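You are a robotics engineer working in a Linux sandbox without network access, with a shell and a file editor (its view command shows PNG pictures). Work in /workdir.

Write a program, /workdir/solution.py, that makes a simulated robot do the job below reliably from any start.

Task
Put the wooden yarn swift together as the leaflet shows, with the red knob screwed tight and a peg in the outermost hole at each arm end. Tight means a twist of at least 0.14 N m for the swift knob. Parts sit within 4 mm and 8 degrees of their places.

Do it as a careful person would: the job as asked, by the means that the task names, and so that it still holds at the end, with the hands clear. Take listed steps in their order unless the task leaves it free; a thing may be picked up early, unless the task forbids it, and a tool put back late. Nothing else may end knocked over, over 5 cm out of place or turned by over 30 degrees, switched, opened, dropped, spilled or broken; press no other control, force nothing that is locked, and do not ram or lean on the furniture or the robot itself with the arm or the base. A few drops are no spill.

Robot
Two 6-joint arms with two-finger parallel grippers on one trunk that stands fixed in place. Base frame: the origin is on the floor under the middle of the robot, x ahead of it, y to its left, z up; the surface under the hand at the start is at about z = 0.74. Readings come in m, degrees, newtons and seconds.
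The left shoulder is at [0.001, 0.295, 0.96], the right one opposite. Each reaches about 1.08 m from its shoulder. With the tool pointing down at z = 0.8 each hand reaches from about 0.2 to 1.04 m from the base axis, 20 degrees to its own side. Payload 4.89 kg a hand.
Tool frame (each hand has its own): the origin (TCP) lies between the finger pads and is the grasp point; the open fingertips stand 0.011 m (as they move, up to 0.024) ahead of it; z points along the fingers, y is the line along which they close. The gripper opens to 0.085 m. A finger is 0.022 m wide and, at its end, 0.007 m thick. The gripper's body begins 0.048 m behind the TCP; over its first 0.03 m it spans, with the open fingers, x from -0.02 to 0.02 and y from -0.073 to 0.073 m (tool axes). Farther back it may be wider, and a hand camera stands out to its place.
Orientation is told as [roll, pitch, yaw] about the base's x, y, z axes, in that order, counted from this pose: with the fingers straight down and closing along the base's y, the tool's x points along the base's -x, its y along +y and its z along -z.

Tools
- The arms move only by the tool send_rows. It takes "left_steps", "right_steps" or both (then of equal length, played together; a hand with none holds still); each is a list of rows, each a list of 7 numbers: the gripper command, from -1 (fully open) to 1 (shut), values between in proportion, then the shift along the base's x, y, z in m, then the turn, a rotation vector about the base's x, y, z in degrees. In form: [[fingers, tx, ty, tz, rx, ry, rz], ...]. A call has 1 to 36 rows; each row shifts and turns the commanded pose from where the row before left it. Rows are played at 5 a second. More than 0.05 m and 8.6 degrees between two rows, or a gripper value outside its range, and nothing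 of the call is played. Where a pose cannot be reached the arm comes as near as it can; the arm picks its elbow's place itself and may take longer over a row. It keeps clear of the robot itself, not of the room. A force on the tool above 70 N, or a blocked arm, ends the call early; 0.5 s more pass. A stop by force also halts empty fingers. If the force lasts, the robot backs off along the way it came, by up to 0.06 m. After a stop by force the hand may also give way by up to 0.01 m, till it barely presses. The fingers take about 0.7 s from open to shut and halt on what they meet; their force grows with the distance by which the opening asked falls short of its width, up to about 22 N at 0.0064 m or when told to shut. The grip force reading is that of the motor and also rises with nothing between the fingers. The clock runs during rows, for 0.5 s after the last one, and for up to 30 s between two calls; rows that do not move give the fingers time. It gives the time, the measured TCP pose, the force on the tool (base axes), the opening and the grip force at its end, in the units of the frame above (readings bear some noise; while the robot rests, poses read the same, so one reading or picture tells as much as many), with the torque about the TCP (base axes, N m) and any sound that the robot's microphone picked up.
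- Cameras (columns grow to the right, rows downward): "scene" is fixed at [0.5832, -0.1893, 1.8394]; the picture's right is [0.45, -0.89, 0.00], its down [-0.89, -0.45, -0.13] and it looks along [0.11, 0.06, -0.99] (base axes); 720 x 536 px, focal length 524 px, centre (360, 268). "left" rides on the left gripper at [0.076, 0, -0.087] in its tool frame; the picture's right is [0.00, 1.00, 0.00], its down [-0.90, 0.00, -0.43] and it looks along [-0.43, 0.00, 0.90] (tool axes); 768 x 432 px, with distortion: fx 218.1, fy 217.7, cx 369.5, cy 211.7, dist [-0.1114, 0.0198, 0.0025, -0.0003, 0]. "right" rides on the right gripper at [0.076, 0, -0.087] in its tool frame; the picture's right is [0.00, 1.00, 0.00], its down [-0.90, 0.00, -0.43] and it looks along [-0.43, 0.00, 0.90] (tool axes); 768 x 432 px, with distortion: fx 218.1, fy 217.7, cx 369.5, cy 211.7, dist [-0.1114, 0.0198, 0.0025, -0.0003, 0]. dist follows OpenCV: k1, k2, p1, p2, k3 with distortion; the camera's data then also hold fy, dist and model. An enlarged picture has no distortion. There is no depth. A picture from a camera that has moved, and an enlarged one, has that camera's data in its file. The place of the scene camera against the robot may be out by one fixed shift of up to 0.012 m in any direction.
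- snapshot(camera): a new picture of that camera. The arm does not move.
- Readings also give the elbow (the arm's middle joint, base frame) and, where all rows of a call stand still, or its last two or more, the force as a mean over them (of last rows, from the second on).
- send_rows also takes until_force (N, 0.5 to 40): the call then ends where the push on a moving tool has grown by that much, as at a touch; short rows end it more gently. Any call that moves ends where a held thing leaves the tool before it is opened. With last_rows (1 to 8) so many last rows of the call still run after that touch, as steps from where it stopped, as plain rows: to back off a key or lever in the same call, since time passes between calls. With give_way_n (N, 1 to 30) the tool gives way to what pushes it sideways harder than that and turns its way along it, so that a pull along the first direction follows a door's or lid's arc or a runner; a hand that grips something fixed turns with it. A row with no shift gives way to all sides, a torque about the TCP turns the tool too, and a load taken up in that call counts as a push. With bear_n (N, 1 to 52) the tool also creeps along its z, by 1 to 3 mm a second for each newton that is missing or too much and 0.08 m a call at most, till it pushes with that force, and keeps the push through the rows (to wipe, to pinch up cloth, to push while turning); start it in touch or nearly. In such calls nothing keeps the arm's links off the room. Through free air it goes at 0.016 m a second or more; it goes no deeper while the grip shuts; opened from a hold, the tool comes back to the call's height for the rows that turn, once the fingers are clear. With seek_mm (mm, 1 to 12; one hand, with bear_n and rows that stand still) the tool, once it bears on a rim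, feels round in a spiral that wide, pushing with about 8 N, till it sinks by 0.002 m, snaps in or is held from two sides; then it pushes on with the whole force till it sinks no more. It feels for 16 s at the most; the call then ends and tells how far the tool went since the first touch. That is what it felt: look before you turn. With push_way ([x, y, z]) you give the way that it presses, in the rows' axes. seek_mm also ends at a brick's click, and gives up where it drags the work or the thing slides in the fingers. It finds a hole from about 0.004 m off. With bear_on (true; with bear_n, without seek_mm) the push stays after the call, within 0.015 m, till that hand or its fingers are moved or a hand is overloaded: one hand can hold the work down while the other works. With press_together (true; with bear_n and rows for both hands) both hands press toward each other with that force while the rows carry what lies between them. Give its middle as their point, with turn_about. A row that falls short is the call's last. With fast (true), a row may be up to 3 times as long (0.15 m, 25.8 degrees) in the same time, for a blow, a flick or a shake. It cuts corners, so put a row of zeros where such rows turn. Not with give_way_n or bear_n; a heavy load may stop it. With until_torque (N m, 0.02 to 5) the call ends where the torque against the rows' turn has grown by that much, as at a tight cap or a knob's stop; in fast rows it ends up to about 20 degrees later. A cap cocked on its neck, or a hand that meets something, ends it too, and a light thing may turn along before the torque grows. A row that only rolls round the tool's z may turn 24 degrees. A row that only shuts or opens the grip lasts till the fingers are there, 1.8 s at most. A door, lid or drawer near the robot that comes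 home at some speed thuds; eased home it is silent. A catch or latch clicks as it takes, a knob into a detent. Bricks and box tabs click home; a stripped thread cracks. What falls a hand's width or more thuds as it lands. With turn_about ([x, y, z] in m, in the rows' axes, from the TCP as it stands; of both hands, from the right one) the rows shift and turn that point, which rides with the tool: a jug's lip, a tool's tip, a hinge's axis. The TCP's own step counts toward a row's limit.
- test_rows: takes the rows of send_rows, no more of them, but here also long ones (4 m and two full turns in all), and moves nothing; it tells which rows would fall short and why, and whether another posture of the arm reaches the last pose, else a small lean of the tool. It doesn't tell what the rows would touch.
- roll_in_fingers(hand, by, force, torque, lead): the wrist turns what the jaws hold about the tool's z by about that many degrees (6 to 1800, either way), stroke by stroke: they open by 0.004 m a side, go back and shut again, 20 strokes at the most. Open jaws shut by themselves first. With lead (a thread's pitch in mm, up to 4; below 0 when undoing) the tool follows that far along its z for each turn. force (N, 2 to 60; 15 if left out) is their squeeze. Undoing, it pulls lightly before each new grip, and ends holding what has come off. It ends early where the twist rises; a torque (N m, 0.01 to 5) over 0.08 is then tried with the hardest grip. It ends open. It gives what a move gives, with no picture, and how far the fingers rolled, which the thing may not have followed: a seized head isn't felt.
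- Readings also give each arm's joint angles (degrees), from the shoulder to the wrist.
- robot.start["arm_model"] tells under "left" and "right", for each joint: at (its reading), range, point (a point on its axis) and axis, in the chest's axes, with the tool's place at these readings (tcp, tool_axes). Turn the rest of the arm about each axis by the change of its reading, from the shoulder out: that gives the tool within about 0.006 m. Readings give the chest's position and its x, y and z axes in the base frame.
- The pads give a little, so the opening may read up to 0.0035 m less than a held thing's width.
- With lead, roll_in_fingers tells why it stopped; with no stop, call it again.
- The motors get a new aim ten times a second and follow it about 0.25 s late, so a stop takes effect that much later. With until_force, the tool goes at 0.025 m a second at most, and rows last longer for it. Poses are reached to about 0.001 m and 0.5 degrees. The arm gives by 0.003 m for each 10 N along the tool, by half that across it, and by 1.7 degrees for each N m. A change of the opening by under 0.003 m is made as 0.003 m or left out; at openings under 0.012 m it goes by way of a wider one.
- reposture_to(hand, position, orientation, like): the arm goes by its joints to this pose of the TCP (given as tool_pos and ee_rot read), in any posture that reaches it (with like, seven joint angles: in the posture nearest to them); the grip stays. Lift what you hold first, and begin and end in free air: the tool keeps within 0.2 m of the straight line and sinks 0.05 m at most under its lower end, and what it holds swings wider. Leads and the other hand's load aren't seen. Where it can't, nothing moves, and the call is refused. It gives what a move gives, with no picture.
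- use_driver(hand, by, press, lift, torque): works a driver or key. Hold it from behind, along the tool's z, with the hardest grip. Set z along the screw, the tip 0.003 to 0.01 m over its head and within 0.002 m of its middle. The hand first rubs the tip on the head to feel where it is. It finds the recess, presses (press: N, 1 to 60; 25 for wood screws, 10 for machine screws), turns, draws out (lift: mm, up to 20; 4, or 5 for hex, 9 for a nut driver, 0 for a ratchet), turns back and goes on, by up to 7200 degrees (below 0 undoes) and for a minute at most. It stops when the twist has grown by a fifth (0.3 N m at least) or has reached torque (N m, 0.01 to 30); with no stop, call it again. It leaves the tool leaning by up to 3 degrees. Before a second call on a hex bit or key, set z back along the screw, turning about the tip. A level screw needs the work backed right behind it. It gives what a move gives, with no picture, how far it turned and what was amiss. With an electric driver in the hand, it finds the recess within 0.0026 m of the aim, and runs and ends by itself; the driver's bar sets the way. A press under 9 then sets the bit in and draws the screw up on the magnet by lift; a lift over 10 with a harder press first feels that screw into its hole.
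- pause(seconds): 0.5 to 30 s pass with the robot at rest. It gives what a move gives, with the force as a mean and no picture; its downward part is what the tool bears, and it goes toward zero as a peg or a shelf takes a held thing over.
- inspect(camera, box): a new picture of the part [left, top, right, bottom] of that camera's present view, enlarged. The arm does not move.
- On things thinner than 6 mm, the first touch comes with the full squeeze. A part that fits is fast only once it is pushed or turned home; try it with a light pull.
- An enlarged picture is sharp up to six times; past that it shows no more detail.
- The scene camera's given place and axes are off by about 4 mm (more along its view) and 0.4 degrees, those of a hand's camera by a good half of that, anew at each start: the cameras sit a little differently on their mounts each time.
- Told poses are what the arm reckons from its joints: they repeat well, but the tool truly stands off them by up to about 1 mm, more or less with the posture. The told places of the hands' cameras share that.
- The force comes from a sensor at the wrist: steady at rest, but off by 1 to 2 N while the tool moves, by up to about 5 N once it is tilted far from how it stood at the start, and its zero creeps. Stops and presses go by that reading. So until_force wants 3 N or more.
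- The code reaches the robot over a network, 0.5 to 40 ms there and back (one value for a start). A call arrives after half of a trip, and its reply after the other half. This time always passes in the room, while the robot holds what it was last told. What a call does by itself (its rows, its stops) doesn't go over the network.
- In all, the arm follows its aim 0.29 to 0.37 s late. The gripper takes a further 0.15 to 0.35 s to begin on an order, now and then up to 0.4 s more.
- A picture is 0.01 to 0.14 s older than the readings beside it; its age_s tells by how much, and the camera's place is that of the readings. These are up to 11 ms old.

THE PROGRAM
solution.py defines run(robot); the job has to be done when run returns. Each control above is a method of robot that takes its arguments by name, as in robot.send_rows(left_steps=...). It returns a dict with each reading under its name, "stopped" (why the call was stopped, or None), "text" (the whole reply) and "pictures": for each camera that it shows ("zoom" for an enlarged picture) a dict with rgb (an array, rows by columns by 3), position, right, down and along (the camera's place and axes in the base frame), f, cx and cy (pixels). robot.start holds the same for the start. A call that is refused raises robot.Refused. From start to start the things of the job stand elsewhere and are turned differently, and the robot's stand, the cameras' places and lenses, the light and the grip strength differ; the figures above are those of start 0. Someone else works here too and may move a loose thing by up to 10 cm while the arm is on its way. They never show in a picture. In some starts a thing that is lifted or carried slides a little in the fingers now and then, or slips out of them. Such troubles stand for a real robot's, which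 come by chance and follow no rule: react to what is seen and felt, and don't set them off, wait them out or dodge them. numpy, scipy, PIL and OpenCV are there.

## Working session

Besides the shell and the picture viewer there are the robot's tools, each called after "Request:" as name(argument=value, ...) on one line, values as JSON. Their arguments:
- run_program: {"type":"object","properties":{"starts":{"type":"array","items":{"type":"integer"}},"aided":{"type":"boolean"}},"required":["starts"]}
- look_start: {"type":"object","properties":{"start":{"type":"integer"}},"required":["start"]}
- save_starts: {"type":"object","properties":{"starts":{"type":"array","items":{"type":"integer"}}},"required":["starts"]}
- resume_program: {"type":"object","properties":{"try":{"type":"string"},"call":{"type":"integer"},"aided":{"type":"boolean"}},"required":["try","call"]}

Start 0 reads:
t: 0.0
left_tool_pos: [0.5588, 0.0379, 1.048]
left_ee_rot: [0.0, 0.0, 0.0]
left_force: [0.0, 0.0, 0.0]
left_torque: [0.0, 0.0, 0.0]
left_width: 0.085
left_finger_force: 0.0
left_joint angles: [25.2, 17.7, 0.0, 83.2, 101.0, 90.0, 25.1]
left_elbow: [0.1742, 0.3589, 1.3649]
right_tool_pos: [0.554, -0.4666, 0.9873]
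right_ee_rot: [0.1, 0.0, 0.0]
right_force: [0.0, 0.0, 0.0]
right_torque: [0.0, 0.0, 0.0]
right_width: 0.085
right_finger_force: 0.1
right_joint angles: [-21.1, 2.4, 0.0, 110.9, 113.3, 89.9, -21.1]
right_elbow: [0.0789, -0.4199, 1.385]
chest position: [-0.0001, 0.0001, 0.9601]
chest axes: [[1.0, 0.0004, 0.0], [-0.0004, 1.0, 0.0], [0.0, 0.0, 1.0]]
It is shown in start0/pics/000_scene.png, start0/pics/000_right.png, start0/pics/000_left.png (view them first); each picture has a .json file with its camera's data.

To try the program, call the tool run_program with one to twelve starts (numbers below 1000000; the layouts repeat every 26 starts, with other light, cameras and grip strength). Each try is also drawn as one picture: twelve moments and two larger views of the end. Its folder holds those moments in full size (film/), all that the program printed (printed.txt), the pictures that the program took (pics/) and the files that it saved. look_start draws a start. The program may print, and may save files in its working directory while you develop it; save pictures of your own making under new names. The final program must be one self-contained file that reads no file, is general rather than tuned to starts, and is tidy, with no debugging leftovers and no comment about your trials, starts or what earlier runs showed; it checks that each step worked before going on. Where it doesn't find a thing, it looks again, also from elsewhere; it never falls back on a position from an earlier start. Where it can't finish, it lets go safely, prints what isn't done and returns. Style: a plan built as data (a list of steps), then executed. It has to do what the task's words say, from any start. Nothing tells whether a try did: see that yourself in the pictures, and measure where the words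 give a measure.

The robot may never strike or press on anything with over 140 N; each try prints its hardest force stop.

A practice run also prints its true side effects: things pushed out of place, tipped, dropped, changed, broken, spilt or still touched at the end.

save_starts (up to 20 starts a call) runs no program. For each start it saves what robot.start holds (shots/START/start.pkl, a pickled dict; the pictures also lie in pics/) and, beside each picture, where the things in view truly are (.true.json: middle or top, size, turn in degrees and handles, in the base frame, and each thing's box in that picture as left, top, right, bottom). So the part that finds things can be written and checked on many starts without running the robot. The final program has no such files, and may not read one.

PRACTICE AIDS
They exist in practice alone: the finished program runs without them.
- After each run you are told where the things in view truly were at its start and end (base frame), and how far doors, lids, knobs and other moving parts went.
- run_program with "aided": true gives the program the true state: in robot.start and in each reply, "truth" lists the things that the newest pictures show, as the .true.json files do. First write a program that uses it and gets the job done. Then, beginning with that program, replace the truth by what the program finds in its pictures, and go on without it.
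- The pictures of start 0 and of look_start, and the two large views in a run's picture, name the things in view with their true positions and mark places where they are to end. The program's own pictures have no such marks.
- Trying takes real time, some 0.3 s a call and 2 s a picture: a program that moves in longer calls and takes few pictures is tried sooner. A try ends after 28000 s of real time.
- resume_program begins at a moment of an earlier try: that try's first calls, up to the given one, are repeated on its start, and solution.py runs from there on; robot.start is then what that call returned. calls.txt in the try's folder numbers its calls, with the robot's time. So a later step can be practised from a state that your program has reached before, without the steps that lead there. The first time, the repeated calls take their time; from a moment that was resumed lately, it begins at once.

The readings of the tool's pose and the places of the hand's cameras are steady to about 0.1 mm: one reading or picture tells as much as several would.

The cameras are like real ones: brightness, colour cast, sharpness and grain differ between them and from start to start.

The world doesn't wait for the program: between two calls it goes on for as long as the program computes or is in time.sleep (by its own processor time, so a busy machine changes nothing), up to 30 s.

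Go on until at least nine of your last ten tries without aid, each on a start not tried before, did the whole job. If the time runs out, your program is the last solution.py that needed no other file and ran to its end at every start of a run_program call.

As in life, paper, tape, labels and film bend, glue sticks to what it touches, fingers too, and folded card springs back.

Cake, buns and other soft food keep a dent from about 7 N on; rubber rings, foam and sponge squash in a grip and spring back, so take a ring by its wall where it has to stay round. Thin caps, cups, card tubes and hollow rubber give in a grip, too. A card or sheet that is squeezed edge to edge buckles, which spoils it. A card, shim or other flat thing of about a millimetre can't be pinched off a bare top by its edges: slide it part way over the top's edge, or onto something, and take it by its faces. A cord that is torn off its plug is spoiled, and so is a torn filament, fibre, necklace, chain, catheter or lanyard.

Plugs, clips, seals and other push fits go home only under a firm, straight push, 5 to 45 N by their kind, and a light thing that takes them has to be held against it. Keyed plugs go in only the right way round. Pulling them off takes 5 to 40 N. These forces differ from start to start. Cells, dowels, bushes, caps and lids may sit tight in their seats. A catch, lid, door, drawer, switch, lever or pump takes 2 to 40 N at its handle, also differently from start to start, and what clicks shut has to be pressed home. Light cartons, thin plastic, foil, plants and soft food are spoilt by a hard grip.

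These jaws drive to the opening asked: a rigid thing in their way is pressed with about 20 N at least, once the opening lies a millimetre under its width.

```bash
cd /workdir; ls -laR . | head -50; cat start0/pics/*.json; nproc; free -g; python3 -V
```

```text
.:
total 16
drwxr-xr-x  4 agent agent 4096 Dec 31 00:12 .
drwxr-xr-x 22 root  root  4096 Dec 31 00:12 ..
drwxr-xr-x  2 agent agent 4096 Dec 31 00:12 pics
drwxr-xr-x  3 agent agent 4096 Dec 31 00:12 start0

./pics:
total 8
drwxr-xr-x 2 agent agent 4096 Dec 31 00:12 .
drwxr-xr-x 4 agent agent 4096 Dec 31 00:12 ..

./start0:
total 12
drwxr-xr-x 3 agent agent 4096 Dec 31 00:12 .
drwxr-xr-x 4 agent agent 4096 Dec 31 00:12 ..
drwxr-xr-x 2 agent agent 4096 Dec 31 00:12 pics

./start0/pics:
total 1344
drwxr-xr-x 2 agent agent   4096 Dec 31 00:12 .
drwxr-xr-x 3 agent agent   4096 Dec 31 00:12 ..
-rw-r--r-- 1 agent agent    273 Jan  1  1970 000_left.json
-rw-r--r-- 1 agent agent 358846 Jan  1  1970 000_left.png
-rw-r--r-- 1 agent agent    274 Jan  1  1970 000_right.json
-rw-r--r-- 1 agent agent 401250 Jan  1  1970 000_right.png
-rw-r--r-- 1 agent agent    197 Jan  1  1970 000_scene.json
-rw-r--r-- 1 agent agent 591356 Jan  1  1970 000_scene.png
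{"position": [0.4829, 0.0376, 1.1361], "right": [-0.0003, 1.0, 0.0003], "down": [0.9023, 0.0001, 0.4312], "along": [0.4312, 0.0004, -0.9023], "f": 218.1, "cx": 369.5, "cy": 211.7, "fy": 217.7, "dist": [-0.1114, 0.0198, 0.0025, -0.0003, 0], "model": "radial", "age_s": 0.03}{"position": [0.4788, -0.4672, 1.0752], "right": [-0.0002, 1.0, 0.0011], "down": [0.902, -0.0002, 0.4318], "along": [0.4318, 0.0011, -0.902], "f": 218.1, "cx": 369.5, "cy": 211.7, "fy": 217.7, "dist": [-0.1114, 0.0198, 0.0025, -0.0003, 0], "model": "radial", "age_s": 0.037}{"position": [0.5832, -0.1893, 1.8394], "right": [0.4502, -0.8929, 0.0], "down": [-0.8858, -0.4466, -0.126], "along": [0.1125, 0.0567, -0.992], "f": 524.0, "cx": 360.0, "cy": 268.0, "age_s": 0.041}2
               total        used        free      shared  buff/cache   available
Mem:               3           0           3           0           0           3
Swap:              0           0           0
Python 3.13.15
```

View /workdir/start0/pics/000_scene.png

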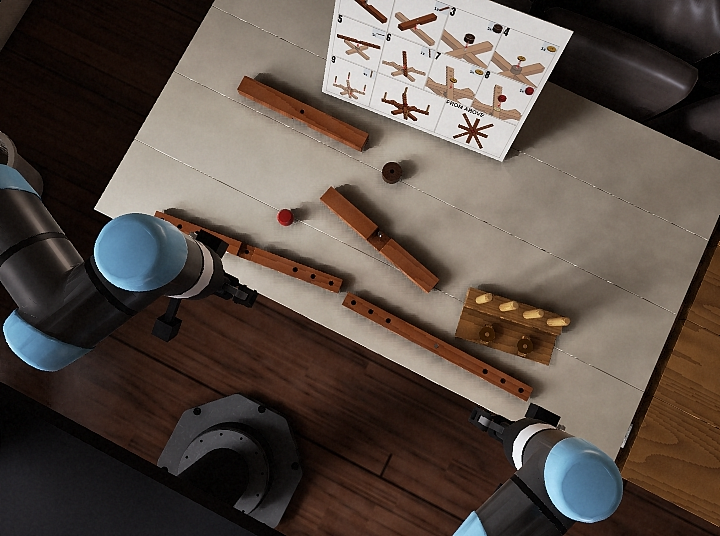

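View /workdir/start0/pics/000_right.png

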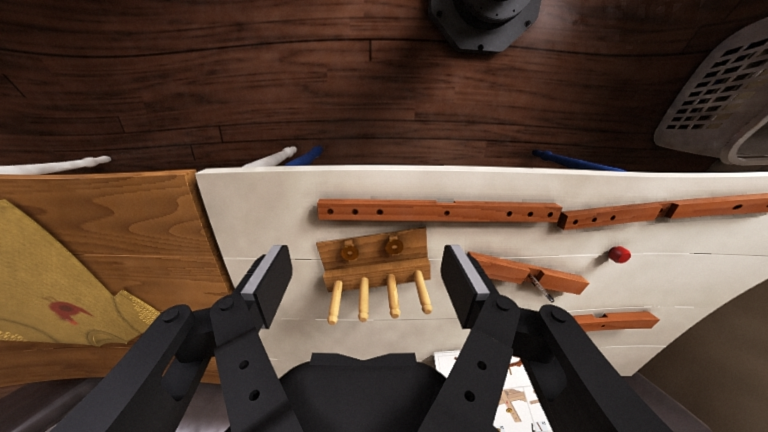

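View /workdir/start0/pics/000_left.png

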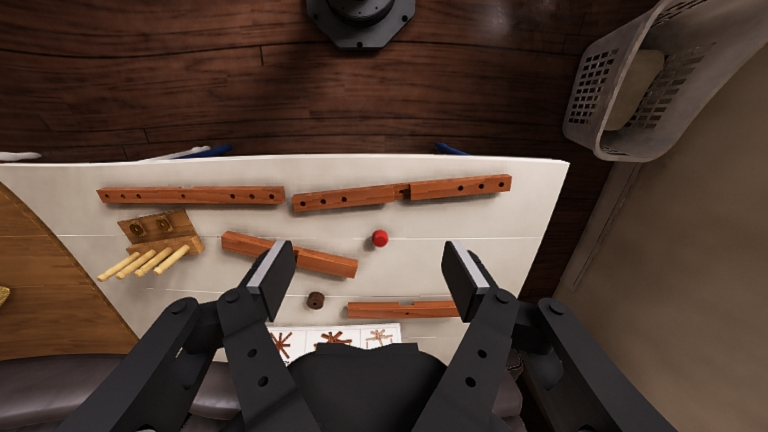

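Request:
save_starts(starts=[0,1,2,3,4,5,6,7,8,9,10,11,12,13,14,15,16,17,18,19])

```text
shots/0: start.pkl, 
shots/1: start.pkl, 
shots/2: start.pkl, 
shots/3: start.pkl, 
shots/4: start.pkl, 
shots/5: start.pkl, 
shots/6: start.pkl, 
shots/7: start.pkl, 
shots/8: start.pkl, 
shots/9: start.pkl, 
shots/10: start.pkl, 
shots/11: start.pkl, 
shots/12: start.pkl, 
shots/13: start.pkl, 
shots/14: start.pkl, 
shots/15: start.pkl, 
shots/16: start.pkl, 
shots/17: start.pkl, 
shots/18: start.pkl, 
shots/19: start.pkl, 
```

Request:
look_start(start=0)

```text
t: 0.0
left_tool_pos: [0.5588, 0.0379, 1.048]
left_ee_rot: [0.0, 0.0, 0.0]
left_force: [0.0, 0.0, 0.0]
left_torque: [0.0, 0.0, 0.0]
left_width: 0.085
left_finger_force: 0.0
left_joint angles: [25.2, 17.7, 0.0, 83.2, 101.0, 90.0, 25.1]
left_elbow: [0.1742, 0.3589, 1.3649]
right_tool_pos: [0.554, -0.4666, 0.9873]
right_ee_rot: [0.1, 0.0, 0.0]
right_force: [0.0, 0.0, 0.0]
right_torque: [0.0, 0.0, 0.0]
right_width: 0.085
right_finger_force: 0.1
right_joint angles: [-21.1, 2.4, 0.0, 110.9, 113.3, 89.9, -21.1]
right_elbow: [0.0789, -0.4199, 1.385]
chest position: [-0.0001, 0.0001, 0.9601]
chest axes: [[1.0, 0.0004, 0.0], [-0.0004, 1.0, 0.0], [0.0, 0.0, 1.0]]
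pictures: runs/002_start0/pics/000_scene.png, runs/002_start0/pics/000_right.png, runs/002_start0/pics/000_left.png
```

```bash
cd /workdir; ls -R shots/0 runs; cat shots/0/pics/*scene*.true.json; python3 -c "
import pickle
d=pickle.load(open('shots/0/start.pkl','rb'))
for k,v in d.items():
    if k=='pictures':
        for c,p in v.items(): print(c,{a:(b if a!='rgb' else b.shape) for a,b in p.items()})
    else: print(k,repr(v))
"
```

```text
runs:
002_start0

runs/002_start0:
pics

runs/002_start0/pics:
000_left.json
000_left.png
000_right.json
000_right.png
000_scene.json
000_scene.png

shots/0:
pics
start.pkl

shots/0/pics:
000_left.json
000_left.png
000_right.json
000_right.png
000_scene.json
000_scene.png
stopped None
text 't: 0.0\nleft_tool_pos: [0.5588, 0.0379, 1.048]\nleft_ee_rot: [0.0, 0.0, 0.0]\nleft_force: [0.0, 0.0, 0.0]\nleft_torque: [0.0, 0.0, 0.0]\nleft_width: 0.085\nleft_finger_force: 0.0\nleft_joint angles: [25.2, 17.7, 0.0, 83.2, 101.0, 90.0, 25.1]\nleft_elbow: [0.1742, 0.3589, 1.3649]\nright_tool_pos: [0.554, -0.4666, 0.9873]\nright_ee_rot: [0.1, 0.0, 0.0]\nright_force: [0.0, 0.0, 0.0]\nright_torque: [0.0, 0.0, 0.0]\nright_width: 0.085\nright_finger_force: 0.1\nright_joint angles: [-21.1, 2.4, 0.0, 110.9, 113.3, 89.9, -21.1]\nright_elbow: [0.0789, -0.4199, 1.385]\nchest position: [-0.0001, 0.0001, 0.9601]\nchest axes: [[1.0, 0.0004, 0.0], [-0.0004, 1.0, 0.0], [0.0, 0.0, 1.0]]'
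t 0.0
left_tool_pos [0.5588, 0.0379, 1.048]
left_ee_rot [0.0, 0.0, 0.0]
left_force [0.0, 0.0, 0.0]
left_torque [0.0, 0.0, 0.0]
left_width 0.085
left_finger_force 0.0
left_joint angles [25.2, 17.7, 0.0, 83.2, 101.0, 90.0, 25.1]
left_elbow [0.1742, 0.3589, 1.3649]
right_tool_pos [0.554, -0.4666, 0.9873]
right_ee_rot [0.1, 0.0, 0.0]
right_force [0.0, 0.0, 0.0]
right_torque [0.0, 0.0, 0.0]
right_width 0.085
right_finger_force 0.1
right_joint angles [-21.1, 2.4, 0.0, 110.9, 113.3, 89.9, -21.1]
right_elbow [0.0789, -0.4199, 1.385]
chest position [-0.0001, 0.0001, 0.9601]
chest axes [[1.0, 0.0004, 0.0], [-0.0004, 1.0, 0.0], [0.0, 0.0, 1.0]]
scene {'position': array([ 0.5832, -0.1893,  1.8394]), 'right': array([ 0.4502, -0.8929,  0.    ]), 'down': array([-0.8858, -0.4466, -0.126 ]), 'along': array([ 0.1125,  0.0567, -0.992 ]), 'f': 524.0, 'cx': 360.0, 'cy': 268.0, 'age_s': 0.041, 'rgb': (536, 720, 3)}
right {'position': array([ 0.4788, -0.4672,  1.0752]), 'right': array([-2.0e-04,  1.0e+00,  1.1e-03]), 'down': array([ 9.020e-01, -2.000e-04,  4.318e-01]), 'along': array([ 0.4318,  0.0011, -0.902 ]), 'f': 218.1, 'cx': 369.5, 'cy': 211.7, 'fy': 217.7, 'dist': array([-0.1114,  0.0198,  0.0025, -0.0003,  0.    ]), 'model': 'radial', 'age_s': 0.037, 'rgb': (432, 768, 3)}
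left {'position': array([0.4829, 0.0376, 1.1361]), 'right': array([-3.e-04,  1.e+00,  3.e-04]), 'down': array([9.023e-01, 1.000e-04, 4.312e-01]), 'along': array([ 4.312e-01,  4.000e-04, -9.023e-01]), 'f': 218.1, 'cx': 369.5, 'cy': 211.7, 'fy': 217.7, 'dist': array([-0.1114,  0.0198,  0.0025, -0.0003,  0.    ]), 'model': 'radial', 'age_s': 0.03, 'rgb': (432, 768, 3)}
arm_model {'left': {'at': [25.15, 17.74, 0.0, 83.24, 100.96, 90.0, 25.15], 'range': [[-170.0, 170.0], [-95.0, 112.0], [0.0, 0.0], [2.0, 164.0], [-66.0, 273.0], [-170.0, 170.0], [-175.0, 175.0]], 'point': [[0.06, 0.42, 0.0], [0.0013, 0.2951, 0.0], [0.0013, 0.2951, 0.0], [0.1742, 0.3586, 0.4048], [0.5226, 0.195, 0.3301], [0.4686, 0.0801, 0.3301], [0.5591, 0.0376, 0.2301]], 'axis': [[0.0, 0.0, -1.0], [0.4251, 0.9052, 0.0], [0.0, 0.0, 0.0], [0.4251, 0.9052, 0.0], [-0.4251, -0.9052, 0.0], [0.9052, -0.4251, -0.0003], [0.0003, -0.0002, 1.0]], 'slides': [False, False, False, False, False, False, False], 'tcp': [0.559, 0.0376, 0.0881], 'tool_axes': [[-1.0, 0.0002, 0.0003], [0.0002, 1.0, 0.0002], [-0.0003, 0.0002, -1.0]]}, 'right': {'at': [-21.13, 2.4, 0.0, 110.92, 113.31, 89.93, -21.12], 'range': [[-170.0, 170.0], [-95.0, 112.0], [0.0, 0.0], [2.0, 164.0], [-66.0, 273.0], [-170.0, 170.0], [-175.0, 175.0]], 'point': [[0.06, -0.42, 0.0], [0.1098, -0.2913, 0.0], [0.1098, -0.2913, 0.0], [0.0791, -0.4199, 0.4246], [0.4149, -0.5497, 0.2694], [0.4607, -0.4312, 0.2694], [0.554, -0.4671, 0.1694]], 'axis': [[0.0, 0.0, 1.0], [0.3605, 0.9328, 0.0], [0.0, 0.0, 0.0], [0.3605, 0.9328, 0.0], [-0.3605, -0.9328, 0.0], [-0.9328, 0.3605, 0.0002], [0.0002, 0.0012, -1.0]], 'slides': [False, False, False, False, False, False, False], 'tcp': [0.554, -0.467, 0.0273], 'tool_axes': [[-1.0, 0.0003, -0.0002], [0.0003, 1.0, 0.0012], [0.0002, 0.0012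, -1.0]]}}cat: 'shots/0/pics/*scene*.true.json': No such file or directory
```

View /workdir/runs/002_start0/pics/000_scene.png

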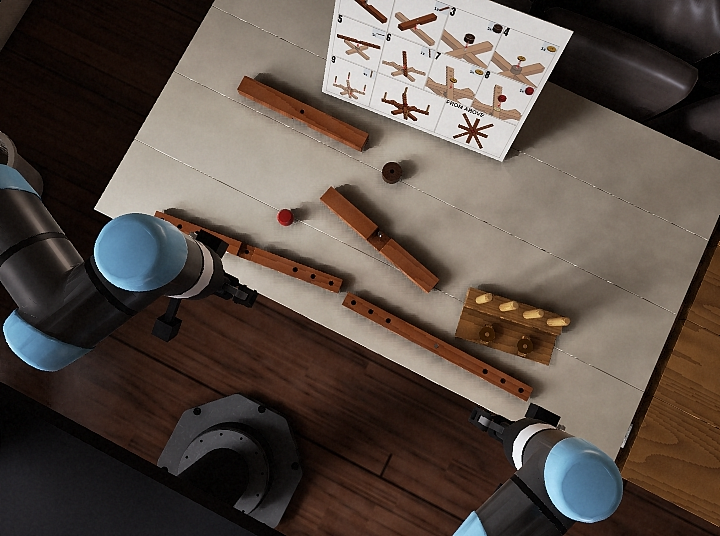

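Request:
save_starts(starts=[20,21,22,23,24,25,26,27,28,29,30,31,32,33,34,35,36,37,38,39])

```text
shots/20: start.pkl, 
shots/21: start.pkl, 
shots/22: start.pkl, 
shots/23: start.pkl, 
shots/24: start.pkl, 
shots/25: start.pkl, 
shots/26: start.pkl, 
shots/27: start.pkl, 
shots/28: start.pkl, 
shots/29: start.pkl, 
shots/30: start.pkl, 
shots/31: start.pkl, 
shots/32: start.pkl, 
shots/33: start.pkl, 
shots/34: start.pkl, 
shots/35: start.pkl, 
shots/36: start.pkl, 
shots/37: start.pkl, 
shots/38: start.pkl, 
shots/39: start.pkl, 
```

```bash
cd /workdir; find . -name "*true*" | head; mkdir -p scratch; python3 -c "
from PIL import Image, ImageDraw
for k in range(0,3):
    W=Image.new('RGB',(720*3,536*3))
    for i in range(9):
        s=k*9+i
        im=Image.open(f'shots/{s}/pics/000_scene.png').convert('RGB')
        ImageDraw.Draw(im).text((5,5),str(s),fill=(255,255,0),font_size=30)
        W.paste(im,((i%3)*720,(i//3)*536))
    W.save(f'scratch/m{k}.png')
"
```

```text
(no output)
```

View /workdir/scratch/m0.png

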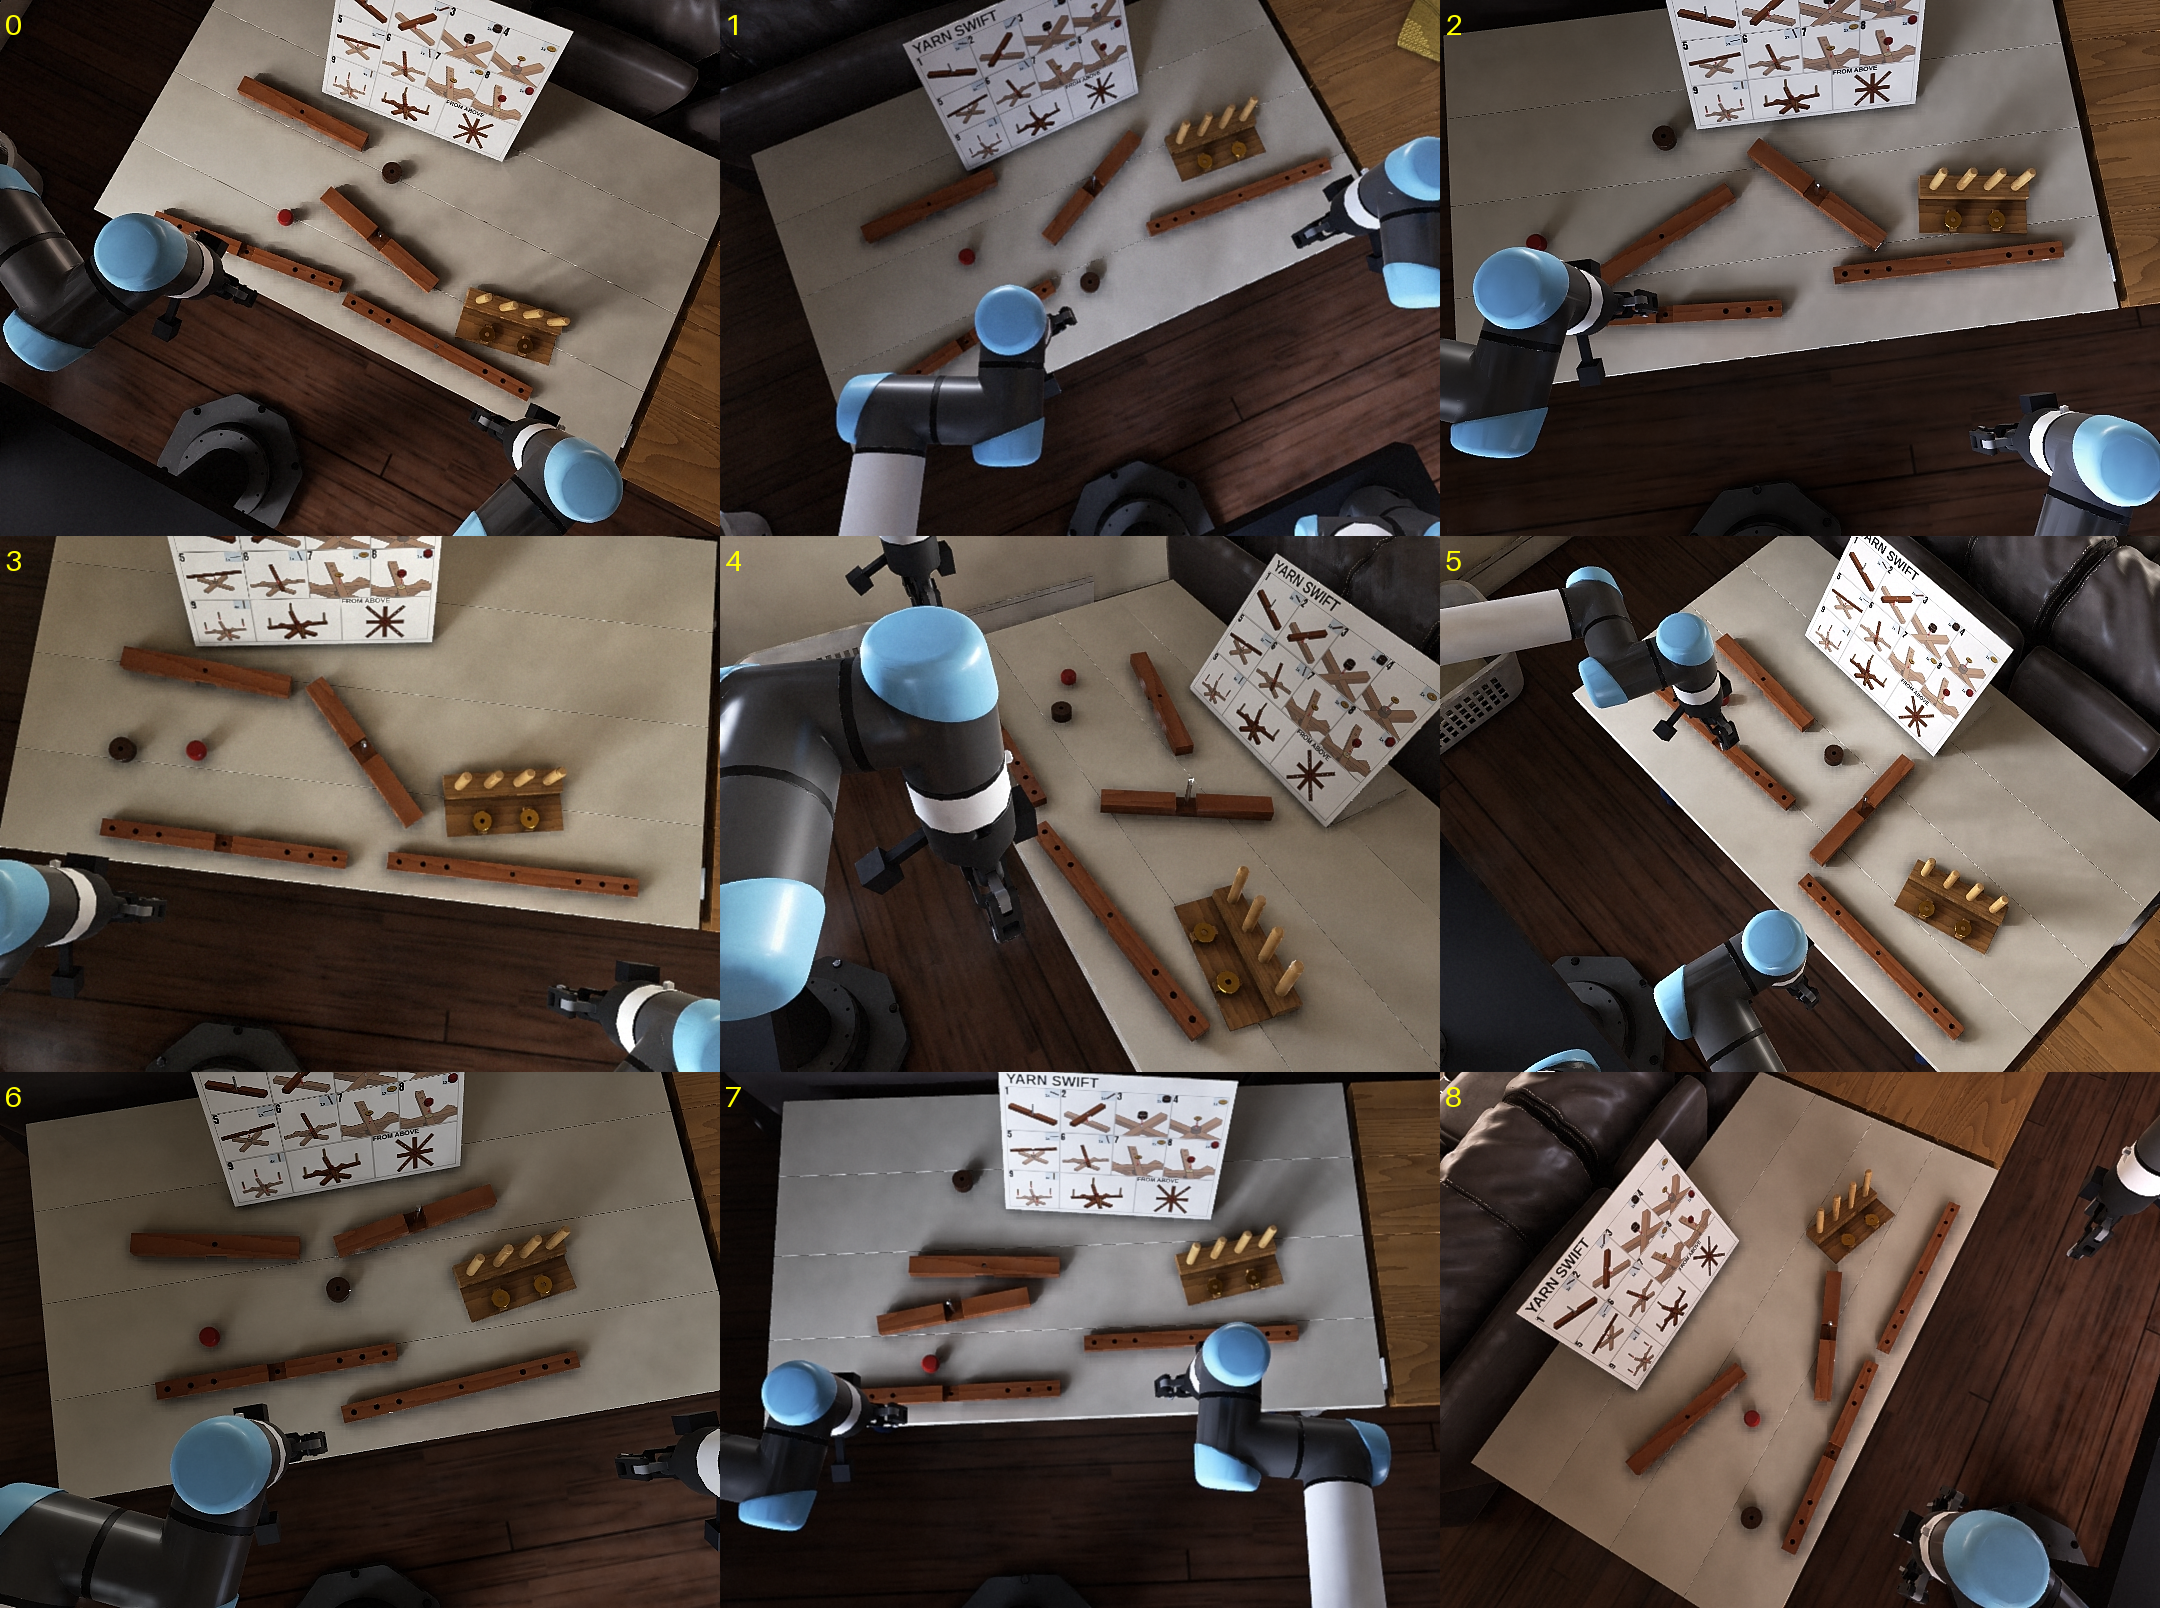

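```bash
cd /workdir; cat > solution.py <<'E'
import numpy as np, json
from PIL import Image
def run(robot):
    s=robot.start
    print(s.keys())
    print(json.dumps(s.get('truth'),default=str,indent=0))
    for i,b in enumerate([[470,10,720,300],[500,20,640,160],[600,90,720,230],[470,110,610,250],[540,170,680,300],[370,220,570,300],[440,320,600,500],[320,110,400,200]]):
        r=robot.inspect(camera='scene',box=b)
        z=r['pictures']['zoom']
        print({k:(v if k!='rgb' else v.shape) for k,v in z.items()})
    print(r.keys()); print(r['text'])
E
```

```text
(no output)
```

Request:
run_program(starts=[4], aided=true)

```text
start 4: the program ran to its end; ended at 0 s after 8 calls; force stops 0; side effects: none; picture: runs/004_start4/film.png
truly, at the start (base frame, m): 
truly, at the end (base frame, m): 
', 'left_finger_force', 'left_joint angles', 'left_elbow', 'right_tool_pos', 'right_ee_rot', 'right_force', 'right_torque', 'right_width', 'right_finger_force', 'right_joint angles', 'right_elbow', 'chest position', 'chest axes', 'truth', 'pictures', 'arm_model'])
[]
{'position': array([ 0.4009, -0.7248,  1.5582]), 'right': array([ 0.8906, -0.4548,  0.    ]), 'down': array([-0.3532, -0.6916, -0.63  ]), 'along': array([ 0.2865,  0.5611, -0.7766]), 'f': 1078.2, 'cx': 54.6, 'cy': 476.9, 'age_s': 0.051, 'rgb': (536, 720, 3)}
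{'position': array([ 0.4009, -0.7248,  1.5582]), 'right': array([ 0.8906, -0.4548,  0.    ]), 'down': array([-0.3532, -0.6916, -0.63  ]), 'along': array([ 0.2865,  0.5611, -0.7766]), 'f': 2233.5, 'cx': -444.0, 'cy': 949.5, 'age_s': 0.034, 'rgb': (536, 720, 3)}
{'position': array([ 0.4009, -0.7248,  1.5582]), 'right': array([ 0.8906, -0.4548,  0.    ]), 'down': array([-0.3532, -0.6916, -0.63  ]), 'along': array([ 0.2865,  0.5611, -0.7766]), 'f': 2233.5, 'cx': -658.3, 'cy': 681.5, 'age_s': 0.084, 'rgb': (536, 720, 3)}
{'position': array([ 0.4009, -0.7248,  1.5582]), 'right': array([ 0.8906, -0.4548,  0.    ]), 'down': array([-0.3532, -0.6916, -0.63  ]), 'along': array([ 0.2865,  0.5611, -0.7766]), 'f': 2233.5, 'cx': -329.1, 'cy': 604.9, 'age_s': 0.057, 'rgb': (536, 720, 3)}
{'position': array([ 0.4009, -0.7248,  1.5582]), 'right': array([ 0.8906, -0.4548,  0.    ]), 'down': array([-0.3532, -0.6916, -0.63  ]), 'along': array([ 0.2865,  0.5611, -0.7766]), 'f': 2405.3, 'cx': -670.8, 'cy': 404.1, 'age_s': 0.097, 'rgb': (536, 720, 3)}
{'position': array([ 0.4009, -0.7248,  1.5582]), 'right': array([ 0.8906, -0.4548,  0.    ]), 'down': array([-0.3532, -0.6916, -0.63  ]), 'along': array([ 0.2865,  0.5611, -0.7766]), 'f': 2100.2, 'cx': -36.0, 'cy': 296.8, 'age_s': 0.081, 'rgb': (536, 720, 3)}
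{'position': array([ 0.4009, -0.7248,  1.5582]), 'right': array([ 0.8906, -0.4548,  0.    ]), 'down': array([-0.3532, -0.6916, -0.63  ]), 'along': array([ 0.2865,  0.5611, -0.7766]), 'f': 1737.2, 'cx': -116.4, 'cy': -154.8, 'age_s': 0.054, 'rgb': (536, 720, 3)}
{'position': array([ 0.4009, -0.7248,  1.5582]), 'right': array([ 0.8906, -0.4548,  0.    ]), 'down': array([-0.3532, -0.6916, -0.63  ]), 'along': array([ 0.2865,  0.5611, -0.7766]), 'f': 3474.3, 'cx': 360.0, 'cy': 941.0, 'age_s': 0.037, 'rgb': (536, 720, 3)}
dict_keys(['stopped', 'text', '5.96 times; it has an f, cx and cy of its own', 'truth', 'pictures'])
5.96 times; it has an f, cx and cy of its own
```

```bash
cd /workdir; ls -R runs/004_start4; cat runs/004_start4/calls.txt
```

```text
runs/004_start4:
calls.txt
film
film.png
pics
printed.txt
solution.py

runs/004_start4/film:
00_0s.png
01_0s.png
02_0s.png
03_0s.png
04_0s.png
05_0s.png
06_0s.png
07_0s.png
08_0s.png
09_0s.png
10_0s.png
11_0s.png

runs/004_start4/pics:
000_left.json
000_left.png
000_right.json
000_right.png
000_scene.json
000_scene.png
001_zoom.json
001_zoom.png
002_zoom.json
002_zoom.png
003_zoom.json
003_zoom.png
004_zoom.json
004_zoom.png
005_zoom.json
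005_zoom.png
006_zoom.json
006_zoom.png
007_zoom.json
007_zoom.png
008_zoom.json
008_zoom.png
1 0.1 s inspect
2 0.1 s inspect
3 0.1 s inspect
4 0.2 s inspect
5 0.2 s inspect
6 0.3 s inspect
7 0.3 s inspect
8 0.4 s inspect
```

```bash
cd /workdir; cat > scratch/mont.py <<'E'
import sys
from PIL import Image, ImageDraw
out=sys.argv[1]; cols=int(sys.argv[2]); fs=sys.argv[3:]
ims=[Image.open(f).convert('RGB') for f in fs]
w=max(i.width for i in ims); h=max(i.height for i in ims)
rows=(len(ims)+cols-1)//cols
W=Image.new('RGB',(w*cols,h*rows))
for k,(im,f) in enumerate(zip(ims,fs)):
    ImageDraw.Draw(im).text((5,5),f.split('/')[-1],fill=(255,255,0),font_size=16)
    W.paste(im,((k%cols)*w,(k//cols)*h))
W.save(out)
E
python3 scratch/mont.py scratch/a.png 2 runs/004_start4/pics/00[2-5]_zoom.png;python3 scratch/mont.py scratch/b.png 2 runs/004_start4/pics/00[1678]_zoom.png
```

```text
(no output)
```

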